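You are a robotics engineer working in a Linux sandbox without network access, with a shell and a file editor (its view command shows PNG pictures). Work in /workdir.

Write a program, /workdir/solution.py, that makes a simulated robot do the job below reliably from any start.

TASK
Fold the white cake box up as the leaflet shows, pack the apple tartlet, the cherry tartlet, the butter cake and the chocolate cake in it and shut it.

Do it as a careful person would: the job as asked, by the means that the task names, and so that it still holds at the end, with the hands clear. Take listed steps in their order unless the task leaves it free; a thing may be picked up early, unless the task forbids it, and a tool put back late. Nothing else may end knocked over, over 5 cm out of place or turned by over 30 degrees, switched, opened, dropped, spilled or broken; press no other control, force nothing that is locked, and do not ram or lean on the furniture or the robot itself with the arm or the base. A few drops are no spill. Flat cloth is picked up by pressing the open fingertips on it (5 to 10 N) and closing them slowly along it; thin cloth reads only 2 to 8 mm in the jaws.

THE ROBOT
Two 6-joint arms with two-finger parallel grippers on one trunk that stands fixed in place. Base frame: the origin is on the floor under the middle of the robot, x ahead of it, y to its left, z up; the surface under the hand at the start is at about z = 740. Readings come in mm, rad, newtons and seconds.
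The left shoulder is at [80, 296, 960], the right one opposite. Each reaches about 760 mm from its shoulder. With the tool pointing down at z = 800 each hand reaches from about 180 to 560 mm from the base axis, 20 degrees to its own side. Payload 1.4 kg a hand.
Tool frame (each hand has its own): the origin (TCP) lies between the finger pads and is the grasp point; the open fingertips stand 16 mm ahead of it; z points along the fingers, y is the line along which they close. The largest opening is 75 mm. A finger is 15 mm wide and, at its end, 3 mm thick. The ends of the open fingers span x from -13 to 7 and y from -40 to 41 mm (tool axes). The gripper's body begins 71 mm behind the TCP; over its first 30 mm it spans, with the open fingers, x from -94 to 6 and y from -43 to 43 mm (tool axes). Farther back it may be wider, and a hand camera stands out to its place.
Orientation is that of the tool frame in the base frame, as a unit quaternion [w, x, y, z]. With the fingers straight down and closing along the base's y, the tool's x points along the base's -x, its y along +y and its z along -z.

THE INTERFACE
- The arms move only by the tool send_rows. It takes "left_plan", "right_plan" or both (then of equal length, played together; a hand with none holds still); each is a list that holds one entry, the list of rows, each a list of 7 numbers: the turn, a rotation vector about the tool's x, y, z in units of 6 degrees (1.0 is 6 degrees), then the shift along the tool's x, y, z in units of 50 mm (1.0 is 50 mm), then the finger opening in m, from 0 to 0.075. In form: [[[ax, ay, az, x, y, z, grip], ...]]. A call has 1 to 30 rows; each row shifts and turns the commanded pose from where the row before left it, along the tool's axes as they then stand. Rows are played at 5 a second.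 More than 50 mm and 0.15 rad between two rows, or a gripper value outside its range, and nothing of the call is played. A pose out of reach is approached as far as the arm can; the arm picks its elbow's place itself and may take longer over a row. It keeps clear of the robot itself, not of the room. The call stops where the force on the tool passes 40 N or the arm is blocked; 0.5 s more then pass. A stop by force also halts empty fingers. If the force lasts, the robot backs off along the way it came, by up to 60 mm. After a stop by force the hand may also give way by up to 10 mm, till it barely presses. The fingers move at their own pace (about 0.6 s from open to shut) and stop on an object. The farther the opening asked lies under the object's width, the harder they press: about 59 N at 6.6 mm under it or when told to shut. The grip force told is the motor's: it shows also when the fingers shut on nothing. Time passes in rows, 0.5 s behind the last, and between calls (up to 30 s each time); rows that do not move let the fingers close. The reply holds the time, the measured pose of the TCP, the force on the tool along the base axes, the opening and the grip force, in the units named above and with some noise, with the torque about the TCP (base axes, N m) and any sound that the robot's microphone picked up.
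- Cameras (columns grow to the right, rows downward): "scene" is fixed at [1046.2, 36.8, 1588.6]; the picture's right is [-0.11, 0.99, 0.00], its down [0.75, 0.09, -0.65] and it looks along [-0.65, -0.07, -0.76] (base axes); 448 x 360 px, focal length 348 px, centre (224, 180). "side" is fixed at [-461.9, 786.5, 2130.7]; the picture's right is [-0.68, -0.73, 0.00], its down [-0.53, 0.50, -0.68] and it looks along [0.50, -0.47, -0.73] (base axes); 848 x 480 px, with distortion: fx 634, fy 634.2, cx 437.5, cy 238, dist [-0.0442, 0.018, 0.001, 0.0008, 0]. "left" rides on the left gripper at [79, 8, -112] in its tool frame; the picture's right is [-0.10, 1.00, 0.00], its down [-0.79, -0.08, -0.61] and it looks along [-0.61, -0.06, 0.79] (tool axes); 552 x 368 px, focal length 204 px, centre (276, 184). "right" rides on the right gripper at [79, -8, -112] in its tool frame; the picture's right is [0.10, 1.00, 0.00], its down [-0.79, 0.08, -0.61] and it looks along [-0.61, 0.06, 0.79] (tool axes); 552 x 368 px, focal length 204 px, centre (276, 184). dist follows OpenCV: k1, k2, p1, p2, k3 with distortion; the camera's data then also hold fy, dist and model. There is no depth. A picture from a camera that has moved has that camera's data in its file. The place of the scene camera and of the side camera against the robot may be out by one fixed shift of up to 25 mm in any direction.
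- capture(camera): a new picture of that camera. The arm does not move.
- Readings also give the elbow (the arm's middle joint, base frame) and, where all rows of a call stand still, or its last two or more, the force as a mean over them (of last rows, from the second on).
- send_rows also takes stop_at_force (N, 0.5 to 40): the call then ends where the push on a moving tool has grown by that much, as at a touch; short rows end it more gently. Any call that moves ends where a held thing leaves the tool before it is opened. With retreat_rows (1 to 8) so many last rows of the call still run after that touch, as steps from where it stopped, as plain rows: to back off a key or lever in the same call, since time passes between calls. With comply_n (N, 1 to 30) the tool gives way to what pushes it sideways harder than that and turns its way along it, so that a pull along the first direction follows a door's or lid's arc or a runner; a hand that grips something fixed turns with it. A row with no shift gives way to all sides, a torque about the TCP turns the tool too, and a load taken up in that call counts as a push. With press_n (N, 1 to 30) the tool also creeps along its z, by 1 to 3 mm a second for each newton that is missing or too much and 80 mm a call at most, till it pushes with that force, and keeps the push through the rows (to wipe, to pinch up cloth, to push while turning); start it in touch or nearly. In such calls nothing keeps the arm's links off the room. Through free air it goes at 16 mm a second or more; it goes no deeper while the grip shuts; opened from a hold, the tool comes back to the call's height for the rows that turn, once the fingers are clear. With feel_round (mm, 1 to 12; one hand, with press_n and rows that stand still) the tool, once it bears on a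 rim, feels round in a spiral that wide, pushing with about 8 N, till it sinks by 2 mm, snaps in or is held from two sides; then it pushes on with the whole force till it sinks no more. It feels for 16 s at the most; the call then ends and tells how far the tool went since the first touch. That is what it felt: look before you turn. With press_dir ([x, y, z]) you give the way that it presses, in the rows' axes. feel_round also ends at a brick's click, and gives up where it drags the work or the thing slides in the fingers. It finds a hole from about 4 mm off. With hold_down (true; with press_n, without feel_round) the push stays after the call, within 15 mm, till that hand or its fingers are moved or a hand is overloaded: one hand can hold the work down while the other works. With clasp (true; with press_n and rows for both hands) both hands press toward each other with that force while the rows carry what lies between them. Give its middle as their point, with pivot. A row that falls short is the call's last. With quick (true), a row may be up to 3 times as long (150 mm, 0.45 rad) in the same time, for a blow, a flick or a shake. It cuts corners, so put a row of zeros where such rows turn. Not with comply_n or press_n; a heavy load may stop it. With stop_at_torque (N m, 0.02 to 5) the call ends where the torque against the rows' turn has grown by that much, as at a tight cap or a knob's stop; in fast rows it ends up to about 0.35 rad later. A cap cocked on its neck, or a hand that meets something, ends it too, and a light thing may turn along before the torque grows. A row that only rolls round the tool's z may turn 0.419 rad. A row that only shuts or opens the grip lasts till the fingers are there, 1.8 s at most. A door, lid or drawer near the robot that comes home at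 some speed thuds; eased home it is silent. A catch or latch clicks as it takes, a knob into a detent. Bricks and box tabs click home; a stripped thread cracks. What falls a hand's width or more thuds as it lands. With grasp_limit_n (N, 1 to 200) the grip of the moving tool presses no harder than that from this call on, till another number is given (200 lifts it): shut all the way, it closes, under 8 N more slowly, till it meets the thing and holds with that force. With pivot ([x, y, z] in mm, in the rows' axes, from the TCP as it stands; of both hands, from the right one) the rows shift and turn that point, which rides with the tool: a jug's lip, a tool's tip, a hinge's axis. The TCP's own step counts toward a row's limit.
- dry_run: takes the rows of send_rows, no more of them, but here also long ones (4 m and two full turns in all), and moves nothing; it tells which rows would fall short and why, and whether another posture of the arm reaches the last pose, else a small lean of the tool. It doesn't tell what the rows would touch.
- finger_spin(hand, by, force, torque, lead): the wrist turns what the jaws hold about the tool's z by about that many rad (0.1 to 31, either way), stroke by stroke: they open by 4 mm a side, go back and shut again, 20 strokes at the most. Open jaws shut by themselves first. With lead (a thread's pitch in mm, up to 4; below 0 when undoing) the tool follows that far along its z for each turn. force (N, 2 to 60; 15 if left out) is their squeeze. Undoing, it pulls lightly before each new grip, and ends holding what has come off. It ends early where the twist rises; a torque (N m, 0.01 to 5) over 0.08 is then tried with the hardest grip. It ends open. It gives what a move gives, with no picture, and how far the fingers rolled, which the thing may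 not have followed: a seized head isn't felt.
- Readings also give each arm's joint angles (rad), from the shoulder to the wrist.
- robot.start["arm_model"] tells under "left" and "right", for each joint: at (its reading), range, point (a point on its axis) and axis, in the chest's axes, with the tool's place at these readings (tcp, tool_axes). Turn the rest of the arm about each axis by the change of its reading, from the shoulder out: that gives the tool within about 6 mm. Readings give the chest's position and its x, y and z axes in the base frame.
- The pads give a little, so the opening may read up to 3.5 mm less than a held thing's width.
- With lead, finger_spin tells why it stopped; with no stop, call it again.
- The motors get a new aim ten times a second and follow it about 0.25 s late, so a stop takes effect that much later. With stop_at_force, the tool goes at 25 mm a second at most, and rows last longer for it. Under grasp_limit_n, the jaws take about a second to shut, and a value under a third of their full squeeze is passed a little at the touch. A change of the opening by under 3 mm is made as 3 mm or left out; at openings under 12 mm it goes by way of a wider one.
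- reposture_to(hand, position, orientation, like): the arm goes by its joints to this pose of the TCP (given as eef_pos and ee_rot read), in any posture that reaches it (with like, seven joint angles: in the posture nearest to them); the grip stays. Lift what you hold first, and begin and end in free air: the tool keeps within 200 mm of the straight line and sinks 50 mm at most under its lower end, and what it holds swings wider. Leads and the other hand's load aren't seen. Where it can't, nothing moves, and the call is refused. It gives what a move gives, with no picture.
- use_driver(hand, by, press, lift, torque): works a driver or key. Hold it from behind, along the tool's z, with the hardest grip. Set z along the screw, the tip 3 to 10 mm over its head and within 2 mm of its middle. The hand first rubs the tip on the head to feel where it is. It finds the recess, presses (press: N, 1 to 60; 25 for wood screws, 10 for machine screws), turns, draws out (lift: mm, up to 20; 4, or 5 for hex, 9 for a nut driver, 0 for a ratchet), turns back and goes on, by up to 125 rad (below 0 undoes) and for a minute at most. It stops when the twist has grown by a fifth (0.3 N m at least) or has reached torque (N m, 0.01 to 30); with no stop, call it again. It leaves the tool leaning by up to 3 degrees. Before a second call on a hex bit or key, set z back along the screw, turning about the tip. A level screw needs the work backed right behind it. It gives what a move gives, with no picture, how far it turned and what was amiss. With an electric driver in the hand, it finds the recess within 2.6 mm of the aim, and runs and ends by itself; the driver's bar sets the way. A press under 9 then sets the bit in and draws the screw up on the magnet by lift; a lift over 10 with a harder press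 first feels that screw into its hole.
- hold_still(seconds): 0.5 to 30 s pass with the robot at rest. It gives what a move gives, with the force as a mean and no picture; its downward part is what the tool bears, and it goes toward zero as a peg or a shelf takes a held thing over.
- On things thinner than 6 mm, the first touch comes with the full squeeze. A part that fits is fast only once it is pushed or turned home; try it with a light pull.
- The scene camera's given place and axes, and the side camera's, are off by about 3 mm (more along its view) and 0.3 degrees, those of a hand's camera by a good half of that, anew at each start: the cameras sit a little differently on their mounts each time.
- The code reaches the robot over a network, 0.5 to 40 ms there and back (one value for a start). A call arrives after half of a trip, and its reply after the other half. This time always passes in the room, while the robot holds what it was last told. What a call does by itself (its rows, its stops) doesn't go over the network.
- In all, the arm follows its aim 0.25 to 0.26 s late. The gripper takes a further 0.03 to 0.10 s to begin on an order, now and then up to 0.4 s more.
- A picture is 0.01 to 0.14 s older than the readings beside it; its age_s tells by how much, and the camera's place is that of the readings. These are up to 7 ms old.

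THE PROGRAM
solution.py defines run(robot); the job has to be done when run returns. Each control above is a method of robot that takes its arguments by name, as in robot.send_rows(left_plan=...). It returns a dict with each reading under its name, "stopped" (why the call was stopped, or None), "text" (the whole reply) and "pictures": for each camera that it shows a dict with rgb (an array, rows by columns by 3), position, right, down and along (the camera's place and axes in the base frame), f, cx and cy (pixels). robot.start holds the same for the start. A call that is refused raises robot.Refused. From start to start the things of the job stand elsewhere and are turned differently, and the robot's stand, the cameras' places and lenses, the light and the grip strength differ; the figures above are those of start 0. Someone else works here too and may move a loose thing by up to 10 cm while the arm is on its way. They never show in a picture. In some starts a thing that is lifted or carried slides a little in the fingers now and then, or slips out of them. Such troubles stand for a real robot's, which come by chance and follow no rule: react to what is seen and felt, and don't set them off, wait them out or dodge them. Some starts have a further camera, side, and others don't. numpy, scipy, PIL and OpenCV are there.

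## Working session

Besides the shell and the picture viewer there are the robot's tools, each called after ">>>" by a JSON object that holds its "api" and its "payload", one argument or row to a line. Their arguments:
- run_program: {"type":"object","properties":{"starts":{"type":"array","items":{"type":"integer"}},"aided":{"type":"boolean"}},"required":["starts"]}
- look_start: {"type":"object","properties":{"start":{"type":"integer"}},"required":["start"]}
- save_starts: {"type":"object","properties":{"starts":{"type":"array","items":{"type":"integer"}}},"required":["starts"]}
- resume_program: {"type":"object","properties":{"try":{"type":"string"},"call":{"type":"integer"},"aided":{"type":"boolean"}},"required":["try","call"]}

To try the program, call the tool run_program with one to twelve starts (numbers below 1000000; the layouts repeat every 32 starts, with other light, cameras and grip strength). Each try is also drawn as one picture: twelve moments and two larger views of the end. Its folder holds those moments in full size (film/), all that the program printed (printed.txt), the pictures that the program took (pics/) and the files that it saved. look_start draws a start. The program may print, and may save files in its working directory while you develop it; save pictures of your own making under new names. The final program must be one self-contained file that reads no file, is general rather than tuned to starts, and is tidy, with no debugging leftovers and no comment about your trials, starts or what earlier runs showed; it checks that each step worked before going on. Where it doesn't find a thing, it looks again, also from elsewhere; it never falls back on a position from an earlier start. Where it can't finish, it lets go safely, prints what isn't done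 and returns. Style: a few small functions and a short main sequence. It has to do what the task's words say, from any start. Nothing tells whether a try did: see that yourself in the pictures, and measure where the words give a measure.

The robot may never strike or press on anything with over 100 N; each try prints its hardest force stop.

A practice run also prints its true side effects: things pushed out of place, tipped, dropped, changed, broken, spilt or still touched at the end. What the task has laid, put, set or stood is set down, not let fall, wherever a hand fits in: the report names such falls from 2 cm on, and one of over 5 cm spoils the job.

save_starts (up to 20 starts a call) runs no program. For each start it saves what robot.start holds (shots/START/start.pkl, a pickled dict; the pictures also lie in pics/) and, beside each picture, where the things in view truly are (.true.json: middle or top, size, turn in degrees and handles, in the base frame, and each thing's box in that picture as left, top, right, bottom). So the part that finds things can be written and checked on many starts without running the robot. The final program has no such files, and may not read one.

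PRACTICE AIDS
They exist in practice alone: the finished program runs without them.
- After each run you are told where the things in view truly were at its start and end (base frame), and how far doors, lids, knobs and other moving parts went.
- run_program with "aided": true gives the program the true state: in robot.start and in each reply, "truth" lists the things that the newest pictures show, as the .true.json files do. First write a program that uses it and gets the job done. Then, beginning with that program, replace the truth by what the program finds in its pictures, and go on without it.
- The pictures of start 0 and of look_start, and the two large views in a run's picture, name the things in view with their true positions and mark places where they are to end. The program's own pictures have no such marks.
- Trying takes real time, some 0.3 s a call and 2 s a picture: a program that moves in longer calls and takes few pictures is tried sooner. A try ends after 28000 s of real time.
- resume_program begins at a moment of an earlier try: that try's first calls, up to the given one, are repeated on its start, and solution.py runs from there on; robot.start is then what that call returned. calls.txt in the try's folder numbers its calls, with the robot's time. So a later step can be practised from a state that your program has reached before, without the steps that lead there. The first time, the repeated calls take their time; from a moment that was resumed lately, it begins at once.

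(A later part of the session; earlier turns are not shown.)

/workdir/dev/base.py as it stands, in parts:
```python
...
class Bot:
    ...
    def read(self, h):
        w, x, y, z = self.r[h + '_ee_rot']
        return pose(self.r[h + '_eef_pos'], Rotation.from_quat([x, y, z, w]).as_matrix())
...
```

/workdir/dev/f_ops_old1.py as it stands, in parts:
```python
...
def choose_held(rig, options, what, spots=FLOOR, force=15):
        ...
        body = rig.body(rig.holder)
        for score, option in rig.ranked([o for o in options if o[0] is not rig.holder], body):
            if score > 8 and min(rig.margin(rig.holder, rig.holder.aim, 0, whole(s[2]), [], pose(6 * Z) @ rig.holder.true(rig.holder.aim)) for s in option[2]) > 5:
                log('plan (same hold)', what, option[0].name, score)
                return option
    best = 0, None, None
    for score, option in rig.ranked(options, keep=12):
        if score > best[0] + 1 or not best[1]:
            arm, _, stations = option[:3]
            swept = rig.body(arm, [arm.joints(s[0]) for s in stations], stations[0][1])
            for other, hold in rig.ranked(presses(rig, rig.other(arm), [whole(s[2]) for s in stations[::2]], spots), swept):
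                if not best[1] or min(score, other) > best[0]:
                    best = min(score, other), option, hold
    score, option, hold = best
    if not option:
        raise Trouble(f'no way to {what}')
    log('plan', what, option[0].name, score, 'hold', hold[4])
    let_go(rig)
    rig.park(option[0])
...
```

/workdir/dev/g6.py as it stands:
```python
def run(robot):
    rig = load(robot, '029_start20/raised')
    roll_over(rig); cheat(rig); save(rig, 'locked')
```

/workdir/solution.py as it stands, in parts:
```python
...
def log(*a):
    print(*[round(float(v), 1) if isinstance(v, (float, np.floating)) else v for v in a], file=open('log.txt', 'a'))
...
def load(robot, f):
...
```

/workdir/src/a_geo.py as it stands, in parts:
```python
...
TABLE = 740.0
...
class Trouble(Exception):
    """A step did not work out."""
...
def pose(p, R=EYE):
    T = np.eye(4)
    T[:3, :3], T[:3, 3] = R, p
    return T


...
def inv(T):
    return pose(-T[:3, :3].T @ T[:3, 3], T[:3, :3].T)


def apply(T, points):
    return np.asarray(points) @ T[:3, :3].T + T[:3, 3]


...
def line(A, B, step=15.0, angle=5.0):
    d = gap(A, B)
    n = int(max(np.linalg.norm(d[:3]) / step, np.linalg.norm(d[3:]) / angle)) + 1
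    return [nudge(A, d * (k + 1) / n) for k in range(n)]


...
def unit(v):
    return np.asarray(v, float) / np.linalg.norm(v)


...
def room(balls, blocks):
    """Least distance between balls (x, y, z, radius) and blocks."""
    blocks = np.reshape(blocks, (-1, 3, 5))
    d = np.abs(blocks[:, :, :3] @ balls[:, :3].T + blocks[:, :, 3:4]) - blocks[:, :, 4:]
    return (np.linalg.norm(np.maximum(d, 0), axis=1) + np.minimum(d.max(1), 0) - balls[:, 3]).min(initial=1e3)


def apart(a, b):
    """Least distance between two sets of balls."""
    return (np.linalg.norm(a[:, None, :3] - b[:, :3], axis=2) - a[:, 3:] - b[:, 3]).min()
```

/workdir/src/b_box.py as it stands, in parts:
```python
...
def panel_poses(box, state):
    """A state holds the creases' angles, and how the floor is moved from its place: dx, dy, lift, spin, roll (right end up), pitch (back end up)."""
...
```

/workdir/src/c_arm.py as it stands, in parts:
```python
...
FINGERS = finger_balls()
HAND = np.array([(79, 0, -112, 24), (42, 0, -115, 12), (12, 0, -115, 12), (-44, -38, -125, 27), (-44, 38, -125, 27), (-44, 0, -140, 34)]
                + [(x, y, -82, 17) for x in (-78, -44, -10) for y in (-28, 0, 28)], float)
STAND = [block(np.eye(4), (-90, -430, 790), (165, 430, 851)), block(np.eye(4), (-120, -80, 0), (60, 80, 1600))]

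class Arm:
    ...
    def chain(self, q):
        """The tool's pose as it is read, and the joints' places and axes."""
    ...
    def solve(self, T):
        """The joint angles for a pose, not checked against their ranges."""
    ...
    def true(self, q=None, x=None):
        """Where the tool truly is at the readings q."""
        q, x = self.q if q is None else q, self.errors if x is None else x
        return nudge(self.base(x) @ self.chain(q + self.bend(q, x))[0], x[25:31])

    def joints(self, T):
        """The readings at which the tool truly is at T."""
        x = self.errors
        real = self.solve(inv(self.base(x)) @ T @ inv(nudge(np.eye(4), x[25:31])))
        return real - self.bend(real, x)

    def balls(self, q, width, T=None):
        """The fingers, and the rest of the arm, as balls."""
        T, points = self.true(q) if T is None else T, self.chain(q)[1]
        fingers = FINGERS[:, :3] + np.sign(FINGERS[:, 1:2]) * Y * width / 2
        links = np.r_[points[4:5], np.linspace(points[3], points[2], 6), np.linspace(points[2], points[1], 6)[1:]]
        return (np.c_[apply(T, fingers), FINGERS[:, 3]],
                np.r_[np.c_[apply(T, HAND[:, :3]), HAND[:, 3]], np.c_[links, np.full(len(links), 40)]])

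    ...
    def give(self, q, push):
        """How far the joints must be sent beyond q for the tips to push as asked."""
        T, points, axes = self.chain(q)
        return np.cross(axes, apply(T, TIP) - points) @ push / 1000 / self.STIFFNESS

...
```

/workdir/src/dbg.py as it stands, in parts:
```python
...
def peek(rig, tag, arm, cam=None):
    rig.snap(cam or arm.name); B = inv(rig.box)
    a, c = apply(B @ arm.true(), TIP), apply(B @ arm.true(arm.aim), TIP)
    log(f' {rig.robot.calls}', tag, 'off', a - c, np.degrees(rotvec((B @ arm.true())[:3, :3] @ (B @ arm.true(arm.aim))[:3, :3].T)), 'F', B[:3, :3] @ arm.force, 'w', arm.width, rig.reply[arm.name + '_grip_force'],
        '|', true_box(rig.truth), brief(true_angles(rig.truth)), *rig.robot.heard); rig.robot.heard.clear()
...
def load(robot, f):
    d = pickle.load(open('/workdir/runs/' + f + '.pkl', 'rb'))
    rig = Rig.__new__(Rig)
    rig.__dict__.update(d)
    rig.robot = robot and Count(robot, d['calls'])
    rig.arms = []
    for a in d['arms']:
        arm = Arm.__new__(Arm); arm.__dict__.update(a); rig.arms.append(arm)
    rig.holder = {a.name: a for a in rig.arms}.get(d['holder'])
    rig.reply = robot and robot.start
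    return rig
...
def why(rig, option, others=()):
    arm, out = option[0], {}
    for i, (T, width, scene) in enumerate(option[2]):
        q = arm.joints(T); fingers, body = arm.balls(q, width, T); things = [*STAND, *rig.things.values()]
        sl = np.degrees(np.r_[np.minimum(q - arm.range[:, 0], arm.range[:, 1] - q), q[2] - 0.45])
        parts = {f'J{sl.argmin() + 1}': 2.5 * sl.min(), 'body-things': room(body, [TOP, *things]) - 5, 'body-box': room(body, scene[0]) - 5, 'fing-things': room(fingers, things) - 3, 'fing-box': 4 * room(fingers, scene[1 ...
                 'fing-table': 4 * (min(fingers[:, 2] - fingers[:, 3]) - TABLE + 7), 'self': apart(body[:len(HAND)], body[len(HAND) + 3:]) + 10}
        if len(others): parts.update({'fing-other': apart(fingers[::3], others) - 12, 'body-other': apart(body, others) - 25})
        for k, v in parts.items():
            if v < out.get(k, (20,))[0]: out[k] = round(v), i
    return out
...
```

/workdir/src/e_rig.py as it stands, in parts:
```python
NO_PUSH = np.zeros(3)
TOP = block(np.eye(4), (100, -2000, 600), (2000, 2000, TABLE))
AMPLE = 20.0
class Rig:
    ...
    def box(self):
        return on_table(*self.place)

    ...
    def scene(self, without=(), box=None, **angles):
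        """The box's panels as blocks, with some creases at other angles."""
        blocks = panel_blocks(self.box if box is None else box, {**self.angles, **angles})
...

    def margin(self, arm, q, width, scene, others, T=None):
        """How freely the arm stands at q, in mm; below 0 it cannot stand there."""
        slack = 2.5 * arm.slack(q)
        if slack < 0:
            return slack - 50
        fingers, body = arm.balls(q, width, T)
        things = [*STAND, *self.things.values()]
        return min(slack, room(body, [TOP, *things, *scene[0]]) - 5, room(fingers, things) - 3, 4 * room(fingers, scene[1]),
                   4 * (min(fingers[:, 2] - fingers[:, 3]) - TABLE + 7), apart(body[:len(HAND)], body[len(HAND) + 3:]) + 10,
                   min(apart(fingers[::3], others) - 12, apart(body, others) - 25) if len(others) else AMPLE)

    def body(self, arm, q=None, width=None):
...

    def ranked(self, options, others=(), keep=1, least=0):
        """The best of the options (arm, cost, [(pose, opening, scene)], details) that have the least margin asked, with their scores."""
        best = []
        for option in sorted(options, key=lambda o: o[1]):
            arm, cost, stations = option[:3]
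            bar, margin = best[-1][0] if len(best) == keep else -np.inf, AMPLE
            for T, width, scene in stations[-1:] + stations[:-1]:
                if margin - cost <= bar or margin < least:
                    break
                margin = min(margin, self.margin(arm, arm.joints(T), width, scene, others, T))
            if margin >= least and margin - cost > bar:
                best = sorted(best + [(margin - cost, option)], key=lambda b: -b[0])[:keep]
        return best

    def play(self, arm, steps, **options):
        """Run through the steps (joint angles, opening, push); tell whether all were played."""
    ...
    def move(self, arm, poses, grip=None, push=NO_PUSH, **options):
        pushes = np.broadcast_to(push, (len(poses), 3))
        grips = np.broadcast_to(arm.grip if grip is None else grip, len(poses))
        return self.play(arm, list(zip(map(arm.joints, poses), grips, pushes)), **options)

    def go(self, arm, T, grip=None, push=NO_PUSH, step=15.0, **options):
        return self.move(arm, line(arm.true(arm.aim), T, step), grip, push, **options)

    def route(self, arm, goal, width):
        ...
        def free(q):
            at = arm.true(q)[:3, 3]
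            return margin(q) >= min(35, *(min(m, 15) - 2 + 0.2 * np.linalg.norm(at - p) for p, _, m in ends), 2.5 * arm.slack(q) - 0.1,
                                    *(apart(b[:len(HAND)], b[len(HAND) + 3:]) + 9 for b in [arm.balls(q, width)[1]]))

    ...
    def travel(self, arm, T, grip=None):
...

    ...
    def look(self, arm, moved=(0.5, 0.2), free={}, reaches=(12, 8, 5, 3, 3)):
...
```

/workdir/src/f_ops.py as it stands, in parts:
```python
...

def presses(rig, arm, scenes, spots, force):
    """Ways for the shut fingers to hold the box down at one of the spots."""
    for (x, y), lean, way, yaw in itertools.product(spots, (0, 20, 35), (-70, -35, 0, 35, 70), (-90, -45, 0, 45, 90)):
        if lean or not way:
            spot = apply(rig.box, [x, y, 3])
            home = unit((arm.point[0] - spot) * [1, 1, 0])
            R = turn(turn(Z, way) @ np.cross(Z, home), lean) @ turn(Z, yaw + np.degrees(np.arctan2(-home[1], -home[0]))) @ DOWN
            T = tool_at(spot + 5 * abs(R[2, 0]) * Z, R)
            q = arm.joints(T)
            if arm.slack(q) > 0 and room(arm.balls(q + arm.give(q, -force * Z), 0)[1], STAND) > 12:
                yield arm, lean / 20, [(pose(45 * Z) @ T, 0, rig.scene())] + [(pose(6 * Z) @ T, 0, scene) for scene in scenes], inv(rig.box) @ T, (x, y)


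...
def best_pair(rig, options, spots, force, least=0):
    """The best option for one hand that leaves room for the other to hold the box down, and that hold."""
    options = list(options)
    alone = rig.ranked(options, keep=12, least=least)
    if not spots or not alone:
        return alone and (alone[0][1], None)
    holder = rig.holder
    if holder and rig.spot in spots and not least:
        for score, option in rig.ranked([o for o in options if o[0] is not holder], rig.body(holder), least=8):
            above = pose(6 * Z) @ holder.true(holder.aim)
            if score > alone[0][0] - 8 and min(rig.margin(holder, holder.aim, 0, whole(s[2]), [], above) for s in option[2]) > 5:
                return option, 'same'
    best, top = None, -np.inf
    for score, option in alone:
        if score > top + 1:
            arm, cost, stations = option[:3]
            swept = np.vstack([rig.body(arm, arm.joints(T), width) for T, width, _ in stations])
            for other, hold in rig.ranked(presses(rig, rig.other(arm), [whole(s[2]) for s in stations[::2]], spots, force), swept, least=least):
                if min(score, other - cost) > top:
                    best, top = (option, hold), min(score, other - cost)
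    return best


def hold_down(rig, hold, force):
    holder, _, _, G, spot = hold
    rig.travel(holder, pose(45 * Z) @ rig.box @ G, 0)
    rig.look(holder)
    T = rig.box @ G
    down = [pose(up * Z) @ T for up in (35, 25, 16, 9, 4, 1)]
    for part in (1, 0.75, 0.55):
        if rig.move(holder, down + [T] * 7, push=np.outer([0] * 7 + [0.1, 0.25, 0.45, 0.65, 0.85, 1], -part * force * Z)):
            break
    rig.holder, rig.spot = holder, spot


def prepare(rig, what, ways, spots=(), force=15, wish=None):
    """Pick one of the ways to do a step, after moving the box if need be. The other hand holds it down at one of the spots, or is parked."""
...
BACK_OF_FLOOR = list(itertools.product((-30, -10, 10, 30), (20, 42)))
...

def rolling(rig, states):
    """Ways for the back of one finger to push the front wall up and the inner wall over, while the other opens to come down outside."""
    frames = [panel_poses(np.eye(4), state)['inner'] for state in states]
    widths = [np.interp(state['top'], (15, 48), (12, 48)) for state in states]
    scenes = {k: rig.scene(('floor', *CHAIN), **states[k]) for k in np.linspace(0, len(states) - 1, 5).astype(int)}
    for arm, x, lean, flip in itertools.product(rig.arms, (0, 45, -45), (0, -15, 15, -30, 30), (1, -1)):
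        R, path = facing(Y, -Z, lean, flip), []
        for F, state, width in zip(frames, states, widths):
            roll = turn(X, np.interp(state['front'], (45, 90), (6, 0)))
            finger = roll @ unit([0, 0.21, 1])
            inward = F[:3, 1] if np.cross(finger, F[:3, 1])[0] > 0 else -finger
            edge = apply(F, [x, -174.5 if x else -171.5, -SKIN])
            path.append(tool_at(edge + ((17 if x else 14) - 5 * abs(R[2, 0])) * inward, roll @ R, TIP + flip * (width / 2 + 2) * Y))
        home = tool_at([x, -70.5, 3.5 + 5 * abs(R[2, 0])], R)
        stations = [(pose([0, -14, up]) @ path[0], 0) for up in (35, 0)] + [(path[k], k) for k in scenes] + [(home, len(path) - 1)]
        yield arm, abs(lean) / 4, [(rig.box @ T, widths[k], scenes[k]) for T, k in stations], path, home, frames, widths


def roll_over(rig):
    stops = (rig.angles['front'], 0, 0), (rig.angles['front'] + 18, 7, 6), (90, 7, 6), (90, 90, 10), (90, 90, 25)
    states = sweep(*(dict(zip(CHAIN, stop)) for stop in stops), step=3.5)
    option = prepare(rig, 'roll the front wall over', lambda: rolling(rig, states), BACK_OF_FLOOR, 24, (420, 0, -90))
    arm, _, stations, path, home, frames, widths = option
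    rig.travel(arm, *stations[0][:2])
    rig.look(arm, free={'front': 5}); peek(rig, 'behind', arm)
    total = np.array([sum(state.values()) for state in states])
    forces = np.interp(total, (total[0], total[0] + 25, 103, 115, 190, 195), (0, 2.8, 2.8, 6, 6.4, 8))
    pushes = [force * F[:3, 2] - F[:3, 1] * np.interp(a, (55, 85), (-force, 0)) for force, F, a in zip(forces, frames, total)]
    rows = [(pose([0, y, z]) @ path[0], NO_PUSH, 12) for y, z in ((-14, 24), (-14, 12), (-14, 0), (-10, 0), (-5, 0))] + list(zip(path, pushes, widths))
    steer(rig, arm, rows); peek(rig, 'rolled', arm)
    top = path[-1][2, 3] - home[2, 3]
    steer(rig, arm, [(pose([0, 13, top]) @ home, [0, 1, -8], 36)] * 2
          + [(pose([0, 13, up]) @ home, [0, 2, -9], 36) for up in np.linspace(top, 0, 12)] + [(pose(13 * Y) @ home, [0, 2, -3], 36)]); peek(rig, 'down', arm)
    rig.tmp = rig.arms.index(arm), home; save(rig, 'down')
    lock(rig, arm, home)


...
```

```bash
cd /workdir; python3 - <<'E'
s=open('src/c_arm.py').read()
s=s.replace('''        T, points = self.true(q) if T is None else T, self.chain(q)[1]
''','''        T, (_, points, axes) = self.true(q) if T is None else T, self.chain(q)
''')
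s=s.replace('''        links = np.r_[points[4:5], np.linspace(points[3], points[2], 6), np.linspace(points[2], points[1], 6)[1:]]
        return (np.c_[apply(T, fingers), FINGERS[:, 3]],
                np.r_[np.c_[apply(T, HAND[:, :3]), HAND[:, 3]], np.c_[links, np.full(len(links), 40)]])''','''        body = [np.c_[apply(T, HAND[:, :3]), HAND[:, 3]]]
        for joint, link in LINKS.items():
            along = unit(points[joint + 1] - points[joint])
            body.append(np.c_[points[joint] + link[:, :2] @ [along, np.cross(along, axes[joint])], link[:, 2]])
        return np.c_[apply(T, fingers), FINGERS[:, 3]], np.vstack(body)''')
s=s.replace("STAND = [","""# The links' balls: how far along the link from its joint, how far out from it, radius.
LINKS = {3: np.array([(70, 0, 34), (60, 70, 30), (83, 72, 30), (0, 0, 48)]),
         2: np.array([(220, 8, 41), (155, 30, 36), (90, 37, 42), (20, 30, 60)]),
         1: np.array([(along, 0, 42) for along in (200, 150, 100, 50, 0)])}
STAND = [""")
open('src/c_arm.py','w').write(s)
s=open('src/e_rig.py').read()
s=s.replace("body[len(HAND) + 3:]","body[len(HAND) + 4:]").replace("b[len(HAND) + 3:]","b[len(HAND) + 4:]")
s=s.replace("for T, width, scene in stations[-1:]","for T, width, scene, *_ in stations[-1:]")
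s=s.replace("""        return self.play(arm, list(zip(map(arm.joints, poses), grips, pushes)), **options)""","""        if not self.play(arm, list(zip(map(arm.joints, poses), grips, pushes)), **options):
            raise Trouble(f'the {arm.name} arm was stopped')""")
s=s.replace("        return self.move(arm, line(","        self.move(arm, line(")
s=s.replace("    def ranked(",'''    def swept(self, option):
        """The balls of an option's arm at all its stations: where they are, and where they are sent to make their push."""
        arm, real, sent = option[0], [], []
        for T, width, _, *push in option[2]:
            q = arm.joints(T)
            real.append(self.body(arm, q, width))
            sent.append(self.body(arm, q + arm.give(q, push[0]), width) if push else real[-1])
        return np.vstack(real), np.vstack(sent)

    def ranked(''')
open('src/e_rig.py','w').write(s)
s=open('src/f_ops.py').read()
s=s.replace("def presses(rig, arm, scenes, spots, force):","def sendable(rig, arm, q, force, others):\n    body = rig.body(arm, q + arm.give(q, -force * Z), 0)\n    return room(body, STAND) > 15 and apart(body, others) > 12\n\n\ndef presses(rig, arm, scenes, spots, force, others):")
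s=s.replace("room(arm.balls(q + arm.give(q, -force * Z), 0)[1], STAND) > 12:","sendable(rig, arm, q, force, others):")
s=s.replace("""            swept = np.vstack([rig.body(arm, arm.joints(T), width) for T, width, _ in stations])
""","""            swept, sent = rig.swept(option)
""").replace("for s in stations[::2]], spots, force)","for s in stations[::2]], spots, force, sent)")
s=s.replace("for s in option[2]) > 5:","for s in option[2]) > 5 and sendable(rig, holder, holder.aim, force, rig.swept(option)[1]):").replace("if holder and rig.spot in spots and not least:","if holder and rig.spot in spots and rig.force == force and not least:")
s=s.replace("""    for part in (1, 0.75, 0.55):
        if rig.move(holder, down + [T] * 7, push=np.outer([0] * 7 + [0.1, 0.25, 0.45, 0.65, 0.85, 1], -part * force * Z)):
            break
    rig.holder, rig.spot = holder, spot""","""    rig.holder, rig.spot, rig.force = holder, spot, force
    rig.move(holder, down + [T] * 7, push=np.outer([0] * 7 + [0.1, 0.25, 0.45, 0.65, 0.85, 1], -force * Z))""")
s=s.replace("def rolling(rig, states):","def rolling(rig, states, pushes):")
s=s.replace("[(rig.box @ T, widths[k], scenes[k]) for T, k in stations], path, home, frames, widths","[(rig.box @ T, widths[k], scenes[k], rig.box[:3, :3] @ pushes[k]) for T, k in stations], path, home, widths")
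s=s.replace("np.linspace(0, len(states) - 1, 5).astype(int)}\n    for arm, x","np.linspace(0, len(states) - 1, 7).astype(int)}\n    for arm, x")
a=s.index("    option = prepare(rig, 'roll the front"); b=s.index("    rows = [(pose([0, y, z]) @ path[0], NO_PUSH, 12)")
s=s[:a]+'''    frames = [panel_poses(np.eye(4), state)['inner'] for state in states]
    total = np.array([sum(state.values()) for state in states])
    forces = np.interp(total, (total[0], total[0] + 25, 103, 115, 190, 195), (0, 2.6, 2.2, 4.6, 5.4, 7))
    pushes = [force * F[:3, 2] - F[:3, 1] * np.interp(a, (55, 85), (-force, 0)) for force, F, a in zip(forces, frames, total)]
    option = prepare(rig, 'roll the front wall over', lambda: rolling(rig, states, pushes), BACK_OF_FLOOR, 17, (420, 0, -90))
    arm, _, stations, path, home, widths = option
    rig.travel(arm, *stations[0][:2])
    rig.look(arm, free={'front': 5}); peek(rig, 'behind', arm)
'''+s[b:]
open('src/f_ops.py','w').write(s)
E
sed -i "s/    rig.reply = robot and robot.start/    rig.reply = robot and robot.start; rig.__dict__.setdefault('force', 0)/" src/dbg.py
tools/b2.sh dev/g6.py; OMP_NUM_THREADS=1 python3 tools/fitcol.py | head -3; python3 tools/dry.py -v 20
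```

```text
465 194
my model [-38.8 -24.9  -7.    3.6  11.9  32.6  49.7]
my model body [-80.7 -15.9  -4.1   1.7   8.3  30.5  37.2]
20: ok sim 51s cpu 50s
    plan move [387.   1. -81.] [ 420    0 -100]
    plan move the box right 0 hold None
    plan roll the front wall over left 8 hold (10, 20)
```

```bash
cd /workdir && cat >> tools/fitcol.py <<'E'
for p,m in zip(pairs,mine):
    if m>22:
        a,b=[np.vstack(p[i][2].balls(p[i][2].solve(p[i][0]),p[2][i])[::-1]) for i in (0,1)]
        D=np.linalg.norm(a[:,None,:3]-b[:,:3],axis=2)-a[:,3:]-b[:,3]; i,j=np.unravel_index(D.argmin(),D.shape)
        print(round(m),i,j,p[2],apply(inv(p[0][0]),b[j,:3]).round(),apply(inv(p[1][0]),a[i,:3]).round())
for p,m in zip(body,mb):
    if m>20:
        a=np.vstack(p[1][2].balls(p[1][2].solve(p[1][0]),p[2][1])[::-1]); i=np.argmin([room(x[None],STAND) for x in a]); print('body',round(m),i,p[2][1],a[i].round())
E
OMP_NUM_THREADS=1 python3 tools/fitcol.py | tail -n +11
```

```text
32 18 41 [0 0] [-154.   26. -224.] [-50. -57.  52.]
31 18 6 [70  0] [ -73.  -44. -308.] [-96. -99. -21.]
26 17 90 [70  0] [ -73. -127. -135.] [-116.   55.  -24.]
22 15 90 [70  0] [-101.  -37. -185.] [-126.   16.  -16.]
36 16 12 [70  0] [  17.  114. -175.] [  -3. -103.  -50.]
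32 22 17 [70 70] [-152. -101. -426.] [-227.    9. -139.]
25 20 6 [0 0] [-166. -123. -240.] [-123.  -75.  -41.]
38 16 12 [70  0] [-179.  -34. -224.] [ 10. -91. -29.]
25 20 6 [0 0] [-120.  -55. -302.] [-139.  -41.  -39.]
32 3 90 [70  0] [-100.  -76. -141.] [-110.   27.    6.]
42 15 30 [0 0] [-119.   -0. -149.] [-1. 57. 63.]
24 19 76 [0 0] [-131.    1. -269.] [-72.  58.  15.]
27 20 8 [70  0] [-155.  -98. -288.] [-127.   53.  -26.]
23 17 6 [70  0] [  18.  117. -138.] [-86. -95. -70.]
31 22 17 [0 0] [  11.  181. -367.] [-231.   19. -136.]
33 17 8 [0 0] [-167.  -72. -152.] [-66.  91. -35.]
23 17 9 [0 0] [-130.  -95. -141.] [-26. -93. -70.]
24 17 6 [70  0] [-154.   13. -195.] [-90. -94. -63.]
36 16 6 [70  0] [-117.  108. -187.] [-89. -95. -35.]
24 20 6 [70  0] [ -29. -141. -277.] [-127.  -58.  -29.]
33 3 54 [0 0] [ -51.  -91. -157.] [-69.  31.  28.]
22 0 35 [70  0] [ 114.  -30. -129.] [-44.  -1.  43.]
24 16 91 [0 0] [-111.   62. -215.] [-122.  -41.  -21.]
23 18 14 [70  0] [ -36.  -74. -213.] [  46.   91. -107.]
23 22 17 [70 70] [ 123.  -80. -343.] [ -82. -177. -131.]
28 17 76 [70  0] [-184.   12. -150.] [-56.  76. -18.]
50 21 90 [70  0] [  56.   17. -382.] [-149.   36.   11.]
29 20 91 [70  0] [  15.   82. -325.] [-83. -78. -12.]
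29 19 43 [70 70] [  15.   38. -261.] [ 71. -61.  -5.]
40 18 12 [70  0] [  26.   65. -266.] [   9. -102.  -11.]
43 22 91 [70 70] [ 182.  -51. -279.] [-164. -116.  -44.]
37 18 73 [70  0] [  51.   -5. -251.] [-37. -94.   4.]
31 18 6 [0 0] [ -28.   82. -290.] [-75. -98. -14.]
33 20 14 [0 0] [-139. -114. -288.] [-19. 106. -51.]
31 18 6 [70  0] [-119.    6. -284.] [-95. -99. -18.]
35 1 28 [70  0] [  35.   35. -143.] [14.  6. 64.]
25 22 17 [0 0] [-126.   54. -480.] [-195.   15.  -76.]
43 17 38 [70  0] [-159.  -21. -160.] [-7. 71. 20.]
29 17 8 [70  0] [-163.  -58. -159.] [-112.   93.  -64.]
22 16 8 [70  0] [  -9.   96. -183.] [-132.   62.  -59.]
29 8 37 [70  0] [-122.   45.  -82.] [ 44. -27.   7.]
25 18 77 [70  0] [ -78.  -73. -255.] [-67. -70.  16.]
32 22 17 [ 0 70] [ -43. -125. -433.] [ -45. -188. -157.]
38 17 67 [70  0] [-140.   70. -189.] [ -2. -82. -13.]
35 18 8 [0 0] [  62.  -12. -234.] [-82. 100. -15.]
33 18 8 [70  0] [-132.  -68. -258.] [-134.   72.  -14.]
32 18 12 [70  0] [-111.   33. -274.] [  33. -106.  -45.]
30 18 8 [70  0] [  17.   89. -236.] [-113.  105.  -41.]
26 22 17 [ 0 70] [-302.   22. -363.] [  -5.  173. -138.]
31 1 0 [70  0] [  36.  -53. -152.] [137. -19. -77.]
35 17 6 [0 0] [-149.   58. -185.] [-102.  -81.  -25.]
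23 16 4 [0 0] [-146.   -8. -214.] [-54. 106. -88.]
33 18 6 [0 0] [-181.   -6. -213.] [ -75. -108.  -27.]
36 17 6 [0 0] [-120.  107. -157.] [-85. -89. -25.]
33 18 90 [70  0] [-141.    6. -241.] [-67.  93.  -5.]
27 16 6 [0 0] [-119.  -58. -191.] [-126.  -77.  -64.]
32 18 91 [70  0] [ -59.  -79. -288.] [-94. -95. -10.]
24 17 16 [0 0] [-94.  97. -97.] [-145.  -55. -248.]
33 21 77 [ 0 70] [ -25.    1. -436.] [-92. -83.  26.]
35 18 14 [70  0] [  15. -106. -240.] [-10. 101. -14.]
27 17 8 [70  0] [-139.   82. -166.] [-123.   67.  -38.]
29 4 16 [ 0 70] [-30. 103. -68.] [-115. -111. -234.]
41 16 9 [0 0] [ -57. -122. -246.] [-43. -93. -22.]
32 22 18 [70  0] [-161.  259. -309.] [   2.  133. -228.]
25 17 8 [0 0] [-151.  -41. -135.] [-117.   75.  -45.]
22 18 14 [70  0] [ -28.  -91. -228.] [  9. 112. -78.]
31 20 6 [0 0] [-156.   50. -305.] [-113.  -84.  -30.]
35 16 9 [0 0] [-153.  -53. -236.] [-48. -89. -24.]
46 17 31 [0 0] [  -7.   81. -202.] [-10. -69.  46.]
32 16 91 [0 0] [-170.    8. -222.] [-113.  -67.  -20.]
30 17 11 [0 0] [-115.  122. -157.] [-51.  90. -36.]
25 18 91 [70  0] [ -96.  -44. -265.] [-121.  -65.   -9.]
body 22 67 70 [ 198. -330.  857.   12.]
body 33 8 0 [178. -43. 900.  17.]
body 29 14 0 [197. 153. 884.  17.]
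body 26 57 70 [ 184. -318.  878.    8.]
body 36 57 0 [209. 218. 855.   8.]
body 30 37 0 [198. 177. 853.   3.]
body 34 67 0 [206. 107. 869.  12.]
body 25 36 0 [192. -67. 859.   3.]
body 24 8 0 [ 186. -173.  887.   17.]
body 35 43 0 [203. 277. 861.   4.]
body 30 79 0 [205. 186. 867.  14.]
body 33 12 0 [199. 131. 888.  17.]
body 25 67 0 [201. 174. 860.  12.]
body 26 76 0 [197.  10. 870.  12.]
body 28 14 0 [199. 209. 881.  17.]
body 21 91 0 [176. 155. 884.  14.]
body 31 28 0 [ 197. -172.  857.    1.]
body 28 77 0 [189. 220. 882.  12.]
body 25 0 0 [ 211. -314.  868.   24.]
body 37 56 0 [205. -72. 871.   8.]
body 31 41 0 [187. 116. 876.   3.]
body 35 78 0 [ 202. -136.  884.   14.]
body 34 67 0 [198. 243. 883.  12.]
body 25 56 0 [195. 187. 863.   8.]
body 26 41 0 [190.  46. 866.   3.]
body 22 78 0 [201.  82. 852.  14.]
body 23 90 0 [ 145. -124.  888.   14.]
body 24 90 0 [189. -87. 880.  14.]
```

```bash
cd /workdir && cat > tools/fitcol3.py <<'E'
import sys; sys.path.insert(0,'/workdir')
from solution import *
from scipy.optimize import least_squares
pairs,body=pickle.load(open('/tmp/col.pkl','rb'))
def frames(T,P,w):
    across=unit(np.cross(Z,(P[3]-P[0])*[1,1,0]))
    fr=lambda o,x:pose(o,np.c_[unit(x),across,np.cross(unit(x),across)])
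    return np.array([fr(P[3],P[3]-P[2]),fr(P[3],P[4]-P[3]),T])
FA=np.array([frames(*p[0],p[2][0]) for p in pairs]);FB=np.array([frames(*p[1],p[2][1]) for p in pairs]);FC=np.array([frames(*b[0],b[1]) for b in body])
def fit(init,fixed):
    I=np.array(init,float); fi=I[:,0].astype(int); mir=(I[:,2]!=0); Fx=np.array(fixed,float)
    def balls(F,x):
        x=x.reshape(-1,4).copy(); x[~mir,1]=0
        m=x[mir].copy(); m[:,1]*=-1
        f=np.r_[fi,fi[mir],Fx[:,0].astype(int)]; b=np.r_[x,m,Fx[:,1:]]
        G=F[:,f]; return np.einsum('nkij,kj->nki',G[...,:3,:3],b[:,:3])+G[...,:3,3],b[:,3]
    def smin(D,t):
        m=D.min(1); return m-t*np.log(np.exp(-(D-m[:,None])/t).sum(1))
    def res(x,t):
        a,r=balls(FA,x);b,_=balls(FB,x)
        D=(np.linalg.norm(a[:,:,None]-b[:,None],axis=3)-r[:,None]-r).reshape(len(a),-1)
        c,_=balls(FC,x); d=np.stack([c[...,0]-165,np.abs(c[...,2]-820.5)-30.5],-1)
        E=np.linalg.norm(np.maximum(d,0),axis=2)+np.minimum(d.max(2),0)-r
        return np.r_[smin(D,t),0.5*smin(E,t),(x-I[:,1:].ravel())*0.05]
    x=I[:,1:].ravel()
    for t in (4,0.5):
        r=least_squares(res,x,args=(t,),loss='soft_l1',f_scale=5,max_nfev=40); x=r.x
    print(np.percentile(r.fun[:len(FA)],[0,2,25,50,75,98,100]),np.percentile(2*r.fun[len(FA):len(FA)+len(FC)],[0,2,25,50,75,98,100]))
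    print([(int(f),*map(int,b.round())) for f,b in zip(fi,x.reshape(-1,4))])
links=[(1,70,0,0,34),(1,60,0,70,30),(1,83,0,72,30),(1,0,0,0,48),(0,-32,0,8,41),(0,-97,0,30,36),(0,-162,0,37,42),(0,-232,0,30,60)]
fit([(2,85,0,-115,15),(2,-50,0,-135,35),(2,-70,35,-60,30),(2,-20,35,-55,30),(2,-10,20,0,25)],links)
fit([(2,85,0,-115,15),(2,-50,0,-135,35),(2,-45,20,-55,55),(2,-10,20,0,25)],links)
fit([(2,85,0,-115,15),(2,-50,0,-135,35),(2,-70,35,-60,30),(2,-20,35,-55,30),(2,-10,20,0,25),(2,-50,20,-20,25),(2,40,0,-110,10)],links)
E
OMP_NUM_THREADS=1 python3 tools/fitcol3.py
```

```text
[-18.1 -10.1  -2.3   1.1   4.2  21.3  32.1] [-16.1  -9.1  -4.    0.3   4.   17.7 168.1]
[(2, 88, 0, -114, 15), (2, -96, 0, -86, 6), (2, -86, 55, -56, 14), (2, -3, 57, -47, 12), (2, -13, 52, 1, 10)]
[-27.9 -13.6  -2.5   1.3   5.1  23.8  32.1] [-16.9 -12.6  -3.8   0.6   5.8  22.5 176.4]
[(2, 87, 0, -110, 14), (2, -69, 0, -126, 23), (2, -86, 54, -55, 15), (2, -6, 53, -18, 16)]
[-12.1  -8.8  -2.1   0.7   3.6  21.3  32.1] [ -9.   -7.8  -3.8  -1.    1.8  19.8 155.3]
[(2, 98, 0, -110, 9), (2, -95, 0, -112, 3), (2, -87, 52, -56, 15), (2, 1, 60, -52, 9), (2, 5, 44, 19, 6), (2, -38, 58, -30, 7), (2, 56, 0, -105, 13)]
```

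```bash
cd /workdir && sed -i 's/^for p,m in zip(pairs,mine):/for p,m in ():/; s/^for p,m in zip(body,mb):/for p,m in ():/' tools/fitcol.py && cat >> tools/fitcol.py <<'E'
HULL=np.array([(88,0,-112,18),(50,0,-108,14),(-90,0,-108,10),(-50,0,-140,32)]+[(x,s*y,z,r) for s in (1,-1) for x,y,z,r in ((-86,52,-56,16),(-45,52,-42,14),(-4,56,-52,13),(-5,44,8,16),(-44,40,-115,18))],float)
def hull(p): return np.r_[np.c_[apply(p[0],HULL[:,:3]),HULL[:,3]],p[2].balls(p[2].solve(p[0]),0)[1][len(HAND):]]
P=[0,2,10,25,50,75,90,98,100]
print('hull',np.percentile([apart(hull(p[0]),hull(p[1])) for p in pairs],P),np.percentile([room(hull(p[1]),STAND) for p in body],P))
op=lambda p:np.vstack(p[2].balls(p[2].solve(p[0]),75))
print('open',np.percentile([apart(op(p[0]),op(p[1])) for p in pairs],P),np.percentile([room(op(p[1]),STAND) for p in body],P))
E
OMP_NUM_THREADS=1 python3 tools/fitcol.py | tail -n 2
```

```text
hull [-26.5 -21.3 -13.9  -7.8  -2.4   1.8   5.1  21.2  32.2] [-83.  -18.7  -9.6  -5.4  -2.4   0.8   5.   12.2  26.7]
open [-38.8 -31.4 -21.4 -11.5   1.8   7.1  11.9  22.5  42.4] [-80.7 -27.1 -10.   -4.9  -0.2   2.5   5.9  16.1  23.6]
```

```bash
cd /workdir && python3 - <<'E'
s=open('src/c_arm.py').read()
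s=s.replace('''        """The fingers, and the rest of the arm, as balls."""''','''        """As balls: the fingers, the rest of the arm, and the arm with the room that the robot keeps for open fingers."""''')
s=s.replace("        return np.c_[apply(T, fingers), FINGERS[:, 3]], np.vstack(body)","        return np.c_[apply(T, fingers), FINGERS[:, 3]], np.vstack(body), np.vstack([np.c_[apply(T, JAWS[:, :3]), JAWS[:, 3]], *body])")
s=s.replace("# The links' balls","JAWS = np.array([(x, s * y, z, 12) for s in (1, -1) for x, y, z in ((-86, 52, -56), (-45, 52, -42), (-4, 56, -52), (-5, 44, 8))], float)\n# The links' balls")
open('src/c_arm.py','w').write(s)
s=open('src/e_rig.py').read()
a=s.index("        fingers, body = arm.balls(q, width, T)"); b=s.index("    def swept(")
s=s[:a]+'''        fingers, body, hull = arm.balls(q, width, T)
        things = [*STAND, *self.things.values()]
        return min(slack, room(body, [TOP, *things, *scene[0]]) - 5, room(fingers, things) - 3, 4 * room(fingers, scene[1]),
                   4 * (min(fingers[:, 2] - fingers[:, 3]) - TABLE + 7), apart(body[:len(HAND)], body[len(HAND) + 4:]) + 10,
                   room(hull, STAND) - 10, apart(hull, others) - 15 if len(others) else AMPLE)

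    def body(self, arm, q=None, push=NO_PUSH):
        q = arm.aim if q is None else q
        return arm.balls(q + arm.give(q, push), 0)[2]

'''+s[b:]
s=s.replace('''        arm, real, sent = option[0], [], []
        for T, width, _, *push in option[2]:
            q = arm.joints(T)
            real.append(self.body(arm, q, width))
            sent.append(self.body(arm, q + arm.give(q, push[0]), width) if push else real[-1])
        return np.vstack(real), np.vstack(sent)''','''        arm, _, stations = option[:3]
        return (np.vstack([self.body(arm, arm.joints(s[0])) for s in stations]),
                np.vstack([self.body(arm, arm.joints(s[0]), *s[3:]) for s in stations]))''')
open('src/e_rig.py','w').write(s)
s=open('src/f_ops.py').read()
s=s.replace("    body = rig.body(arm, q + arm.give(q, -force * Z), 0)\n    return room(body, STAND) > 15 and apart(body, others) > 12","    body = rig.body(arm, q, -force * Z)\n    return room(body, STAND) > 18 and apart(body, others) > 18")
open('src/f_ops.py','w').write(s)
s=open('src/dbg.py').read()
s=s.replace("fingers, body = arm.balls(q, width, T)","fingers, body, hull = arm.balls(q, width, T)").replace("{'fing-other': apart(fingers[::3], others) - 12, 'body-other': apart(body, others) - 25}","{'other': apart(hull, others) - 15}").replace("'self': apart(body[:len(HAND)], body[len(HAND) + 3:]) + 10","'self': apart(body[:len(HAND)], body[len(HAND) + 4:]) + 10, 'stand': room(hull, STAND) - 10")
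open('src/dbg.py','w').write(s)
E
tools/b2.sh dev/g6.py; python3 tools/dry.py -v 20
```

```text
20: ok sim 57s cpu 80s
    plan move [387.   1. -81.] [420   0 -70]
    plan move the box right 0 hold None
    plan roll the front wall over right 8 hold (10, 42)
```

```bash
cd /workdir; wc -l src/*.py; ls dev tools runs | head -120
```

```text
  109 src/a_geo.py
   62 src/b_box.py
  152 src/c_arm.py
   96 src/d_vis.py
   89 src/dbg.py
  172 src/e_rig.py
  380 src/f_ops.py
 1060 total
dev:
base.py
core.py
dbg.py
e1.py
e2.py
e3.py
e4.py
e5.py
e6.py
e7.py
e8.py
f1.py
f2.py
f3.py
f4.py
f5.py
f6.py
f_ops_old1.py
f_ops_old2.py
g1.py
g2.py
g3.py
g4.py
g5.py
g6.py
g7.py
kin.py
rig.py
vis.py
vis2.py

runs:
003_start0
004_start0
005_start20
005_start8
006_start20
007_start20
008_start20
009_start20
010_start20
011_start20
012_start20
013_start20
014_start20
015_start20
016_start20
017_start20
018_start20
019_start20
020_start20
021_start20
022_start20
023_start20
024_start10
024_start11
024_start17
024_start20
025_start20
026_start20
027_start20
028_start20
029_start20
030_start20
031_start20
032_start20

tools:
L
an1.py
an2.py
an3.py
an4.py
an5.py
an6.py
b.sh
b2.sh
beam.py
dry.py
fitcol.py
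fitcol2.py
fitcol3.py
geom.py
m.py
map1.py
map2.py
ortho.py
plan1.py
reach.py
summ.py
top.py
util.py
```

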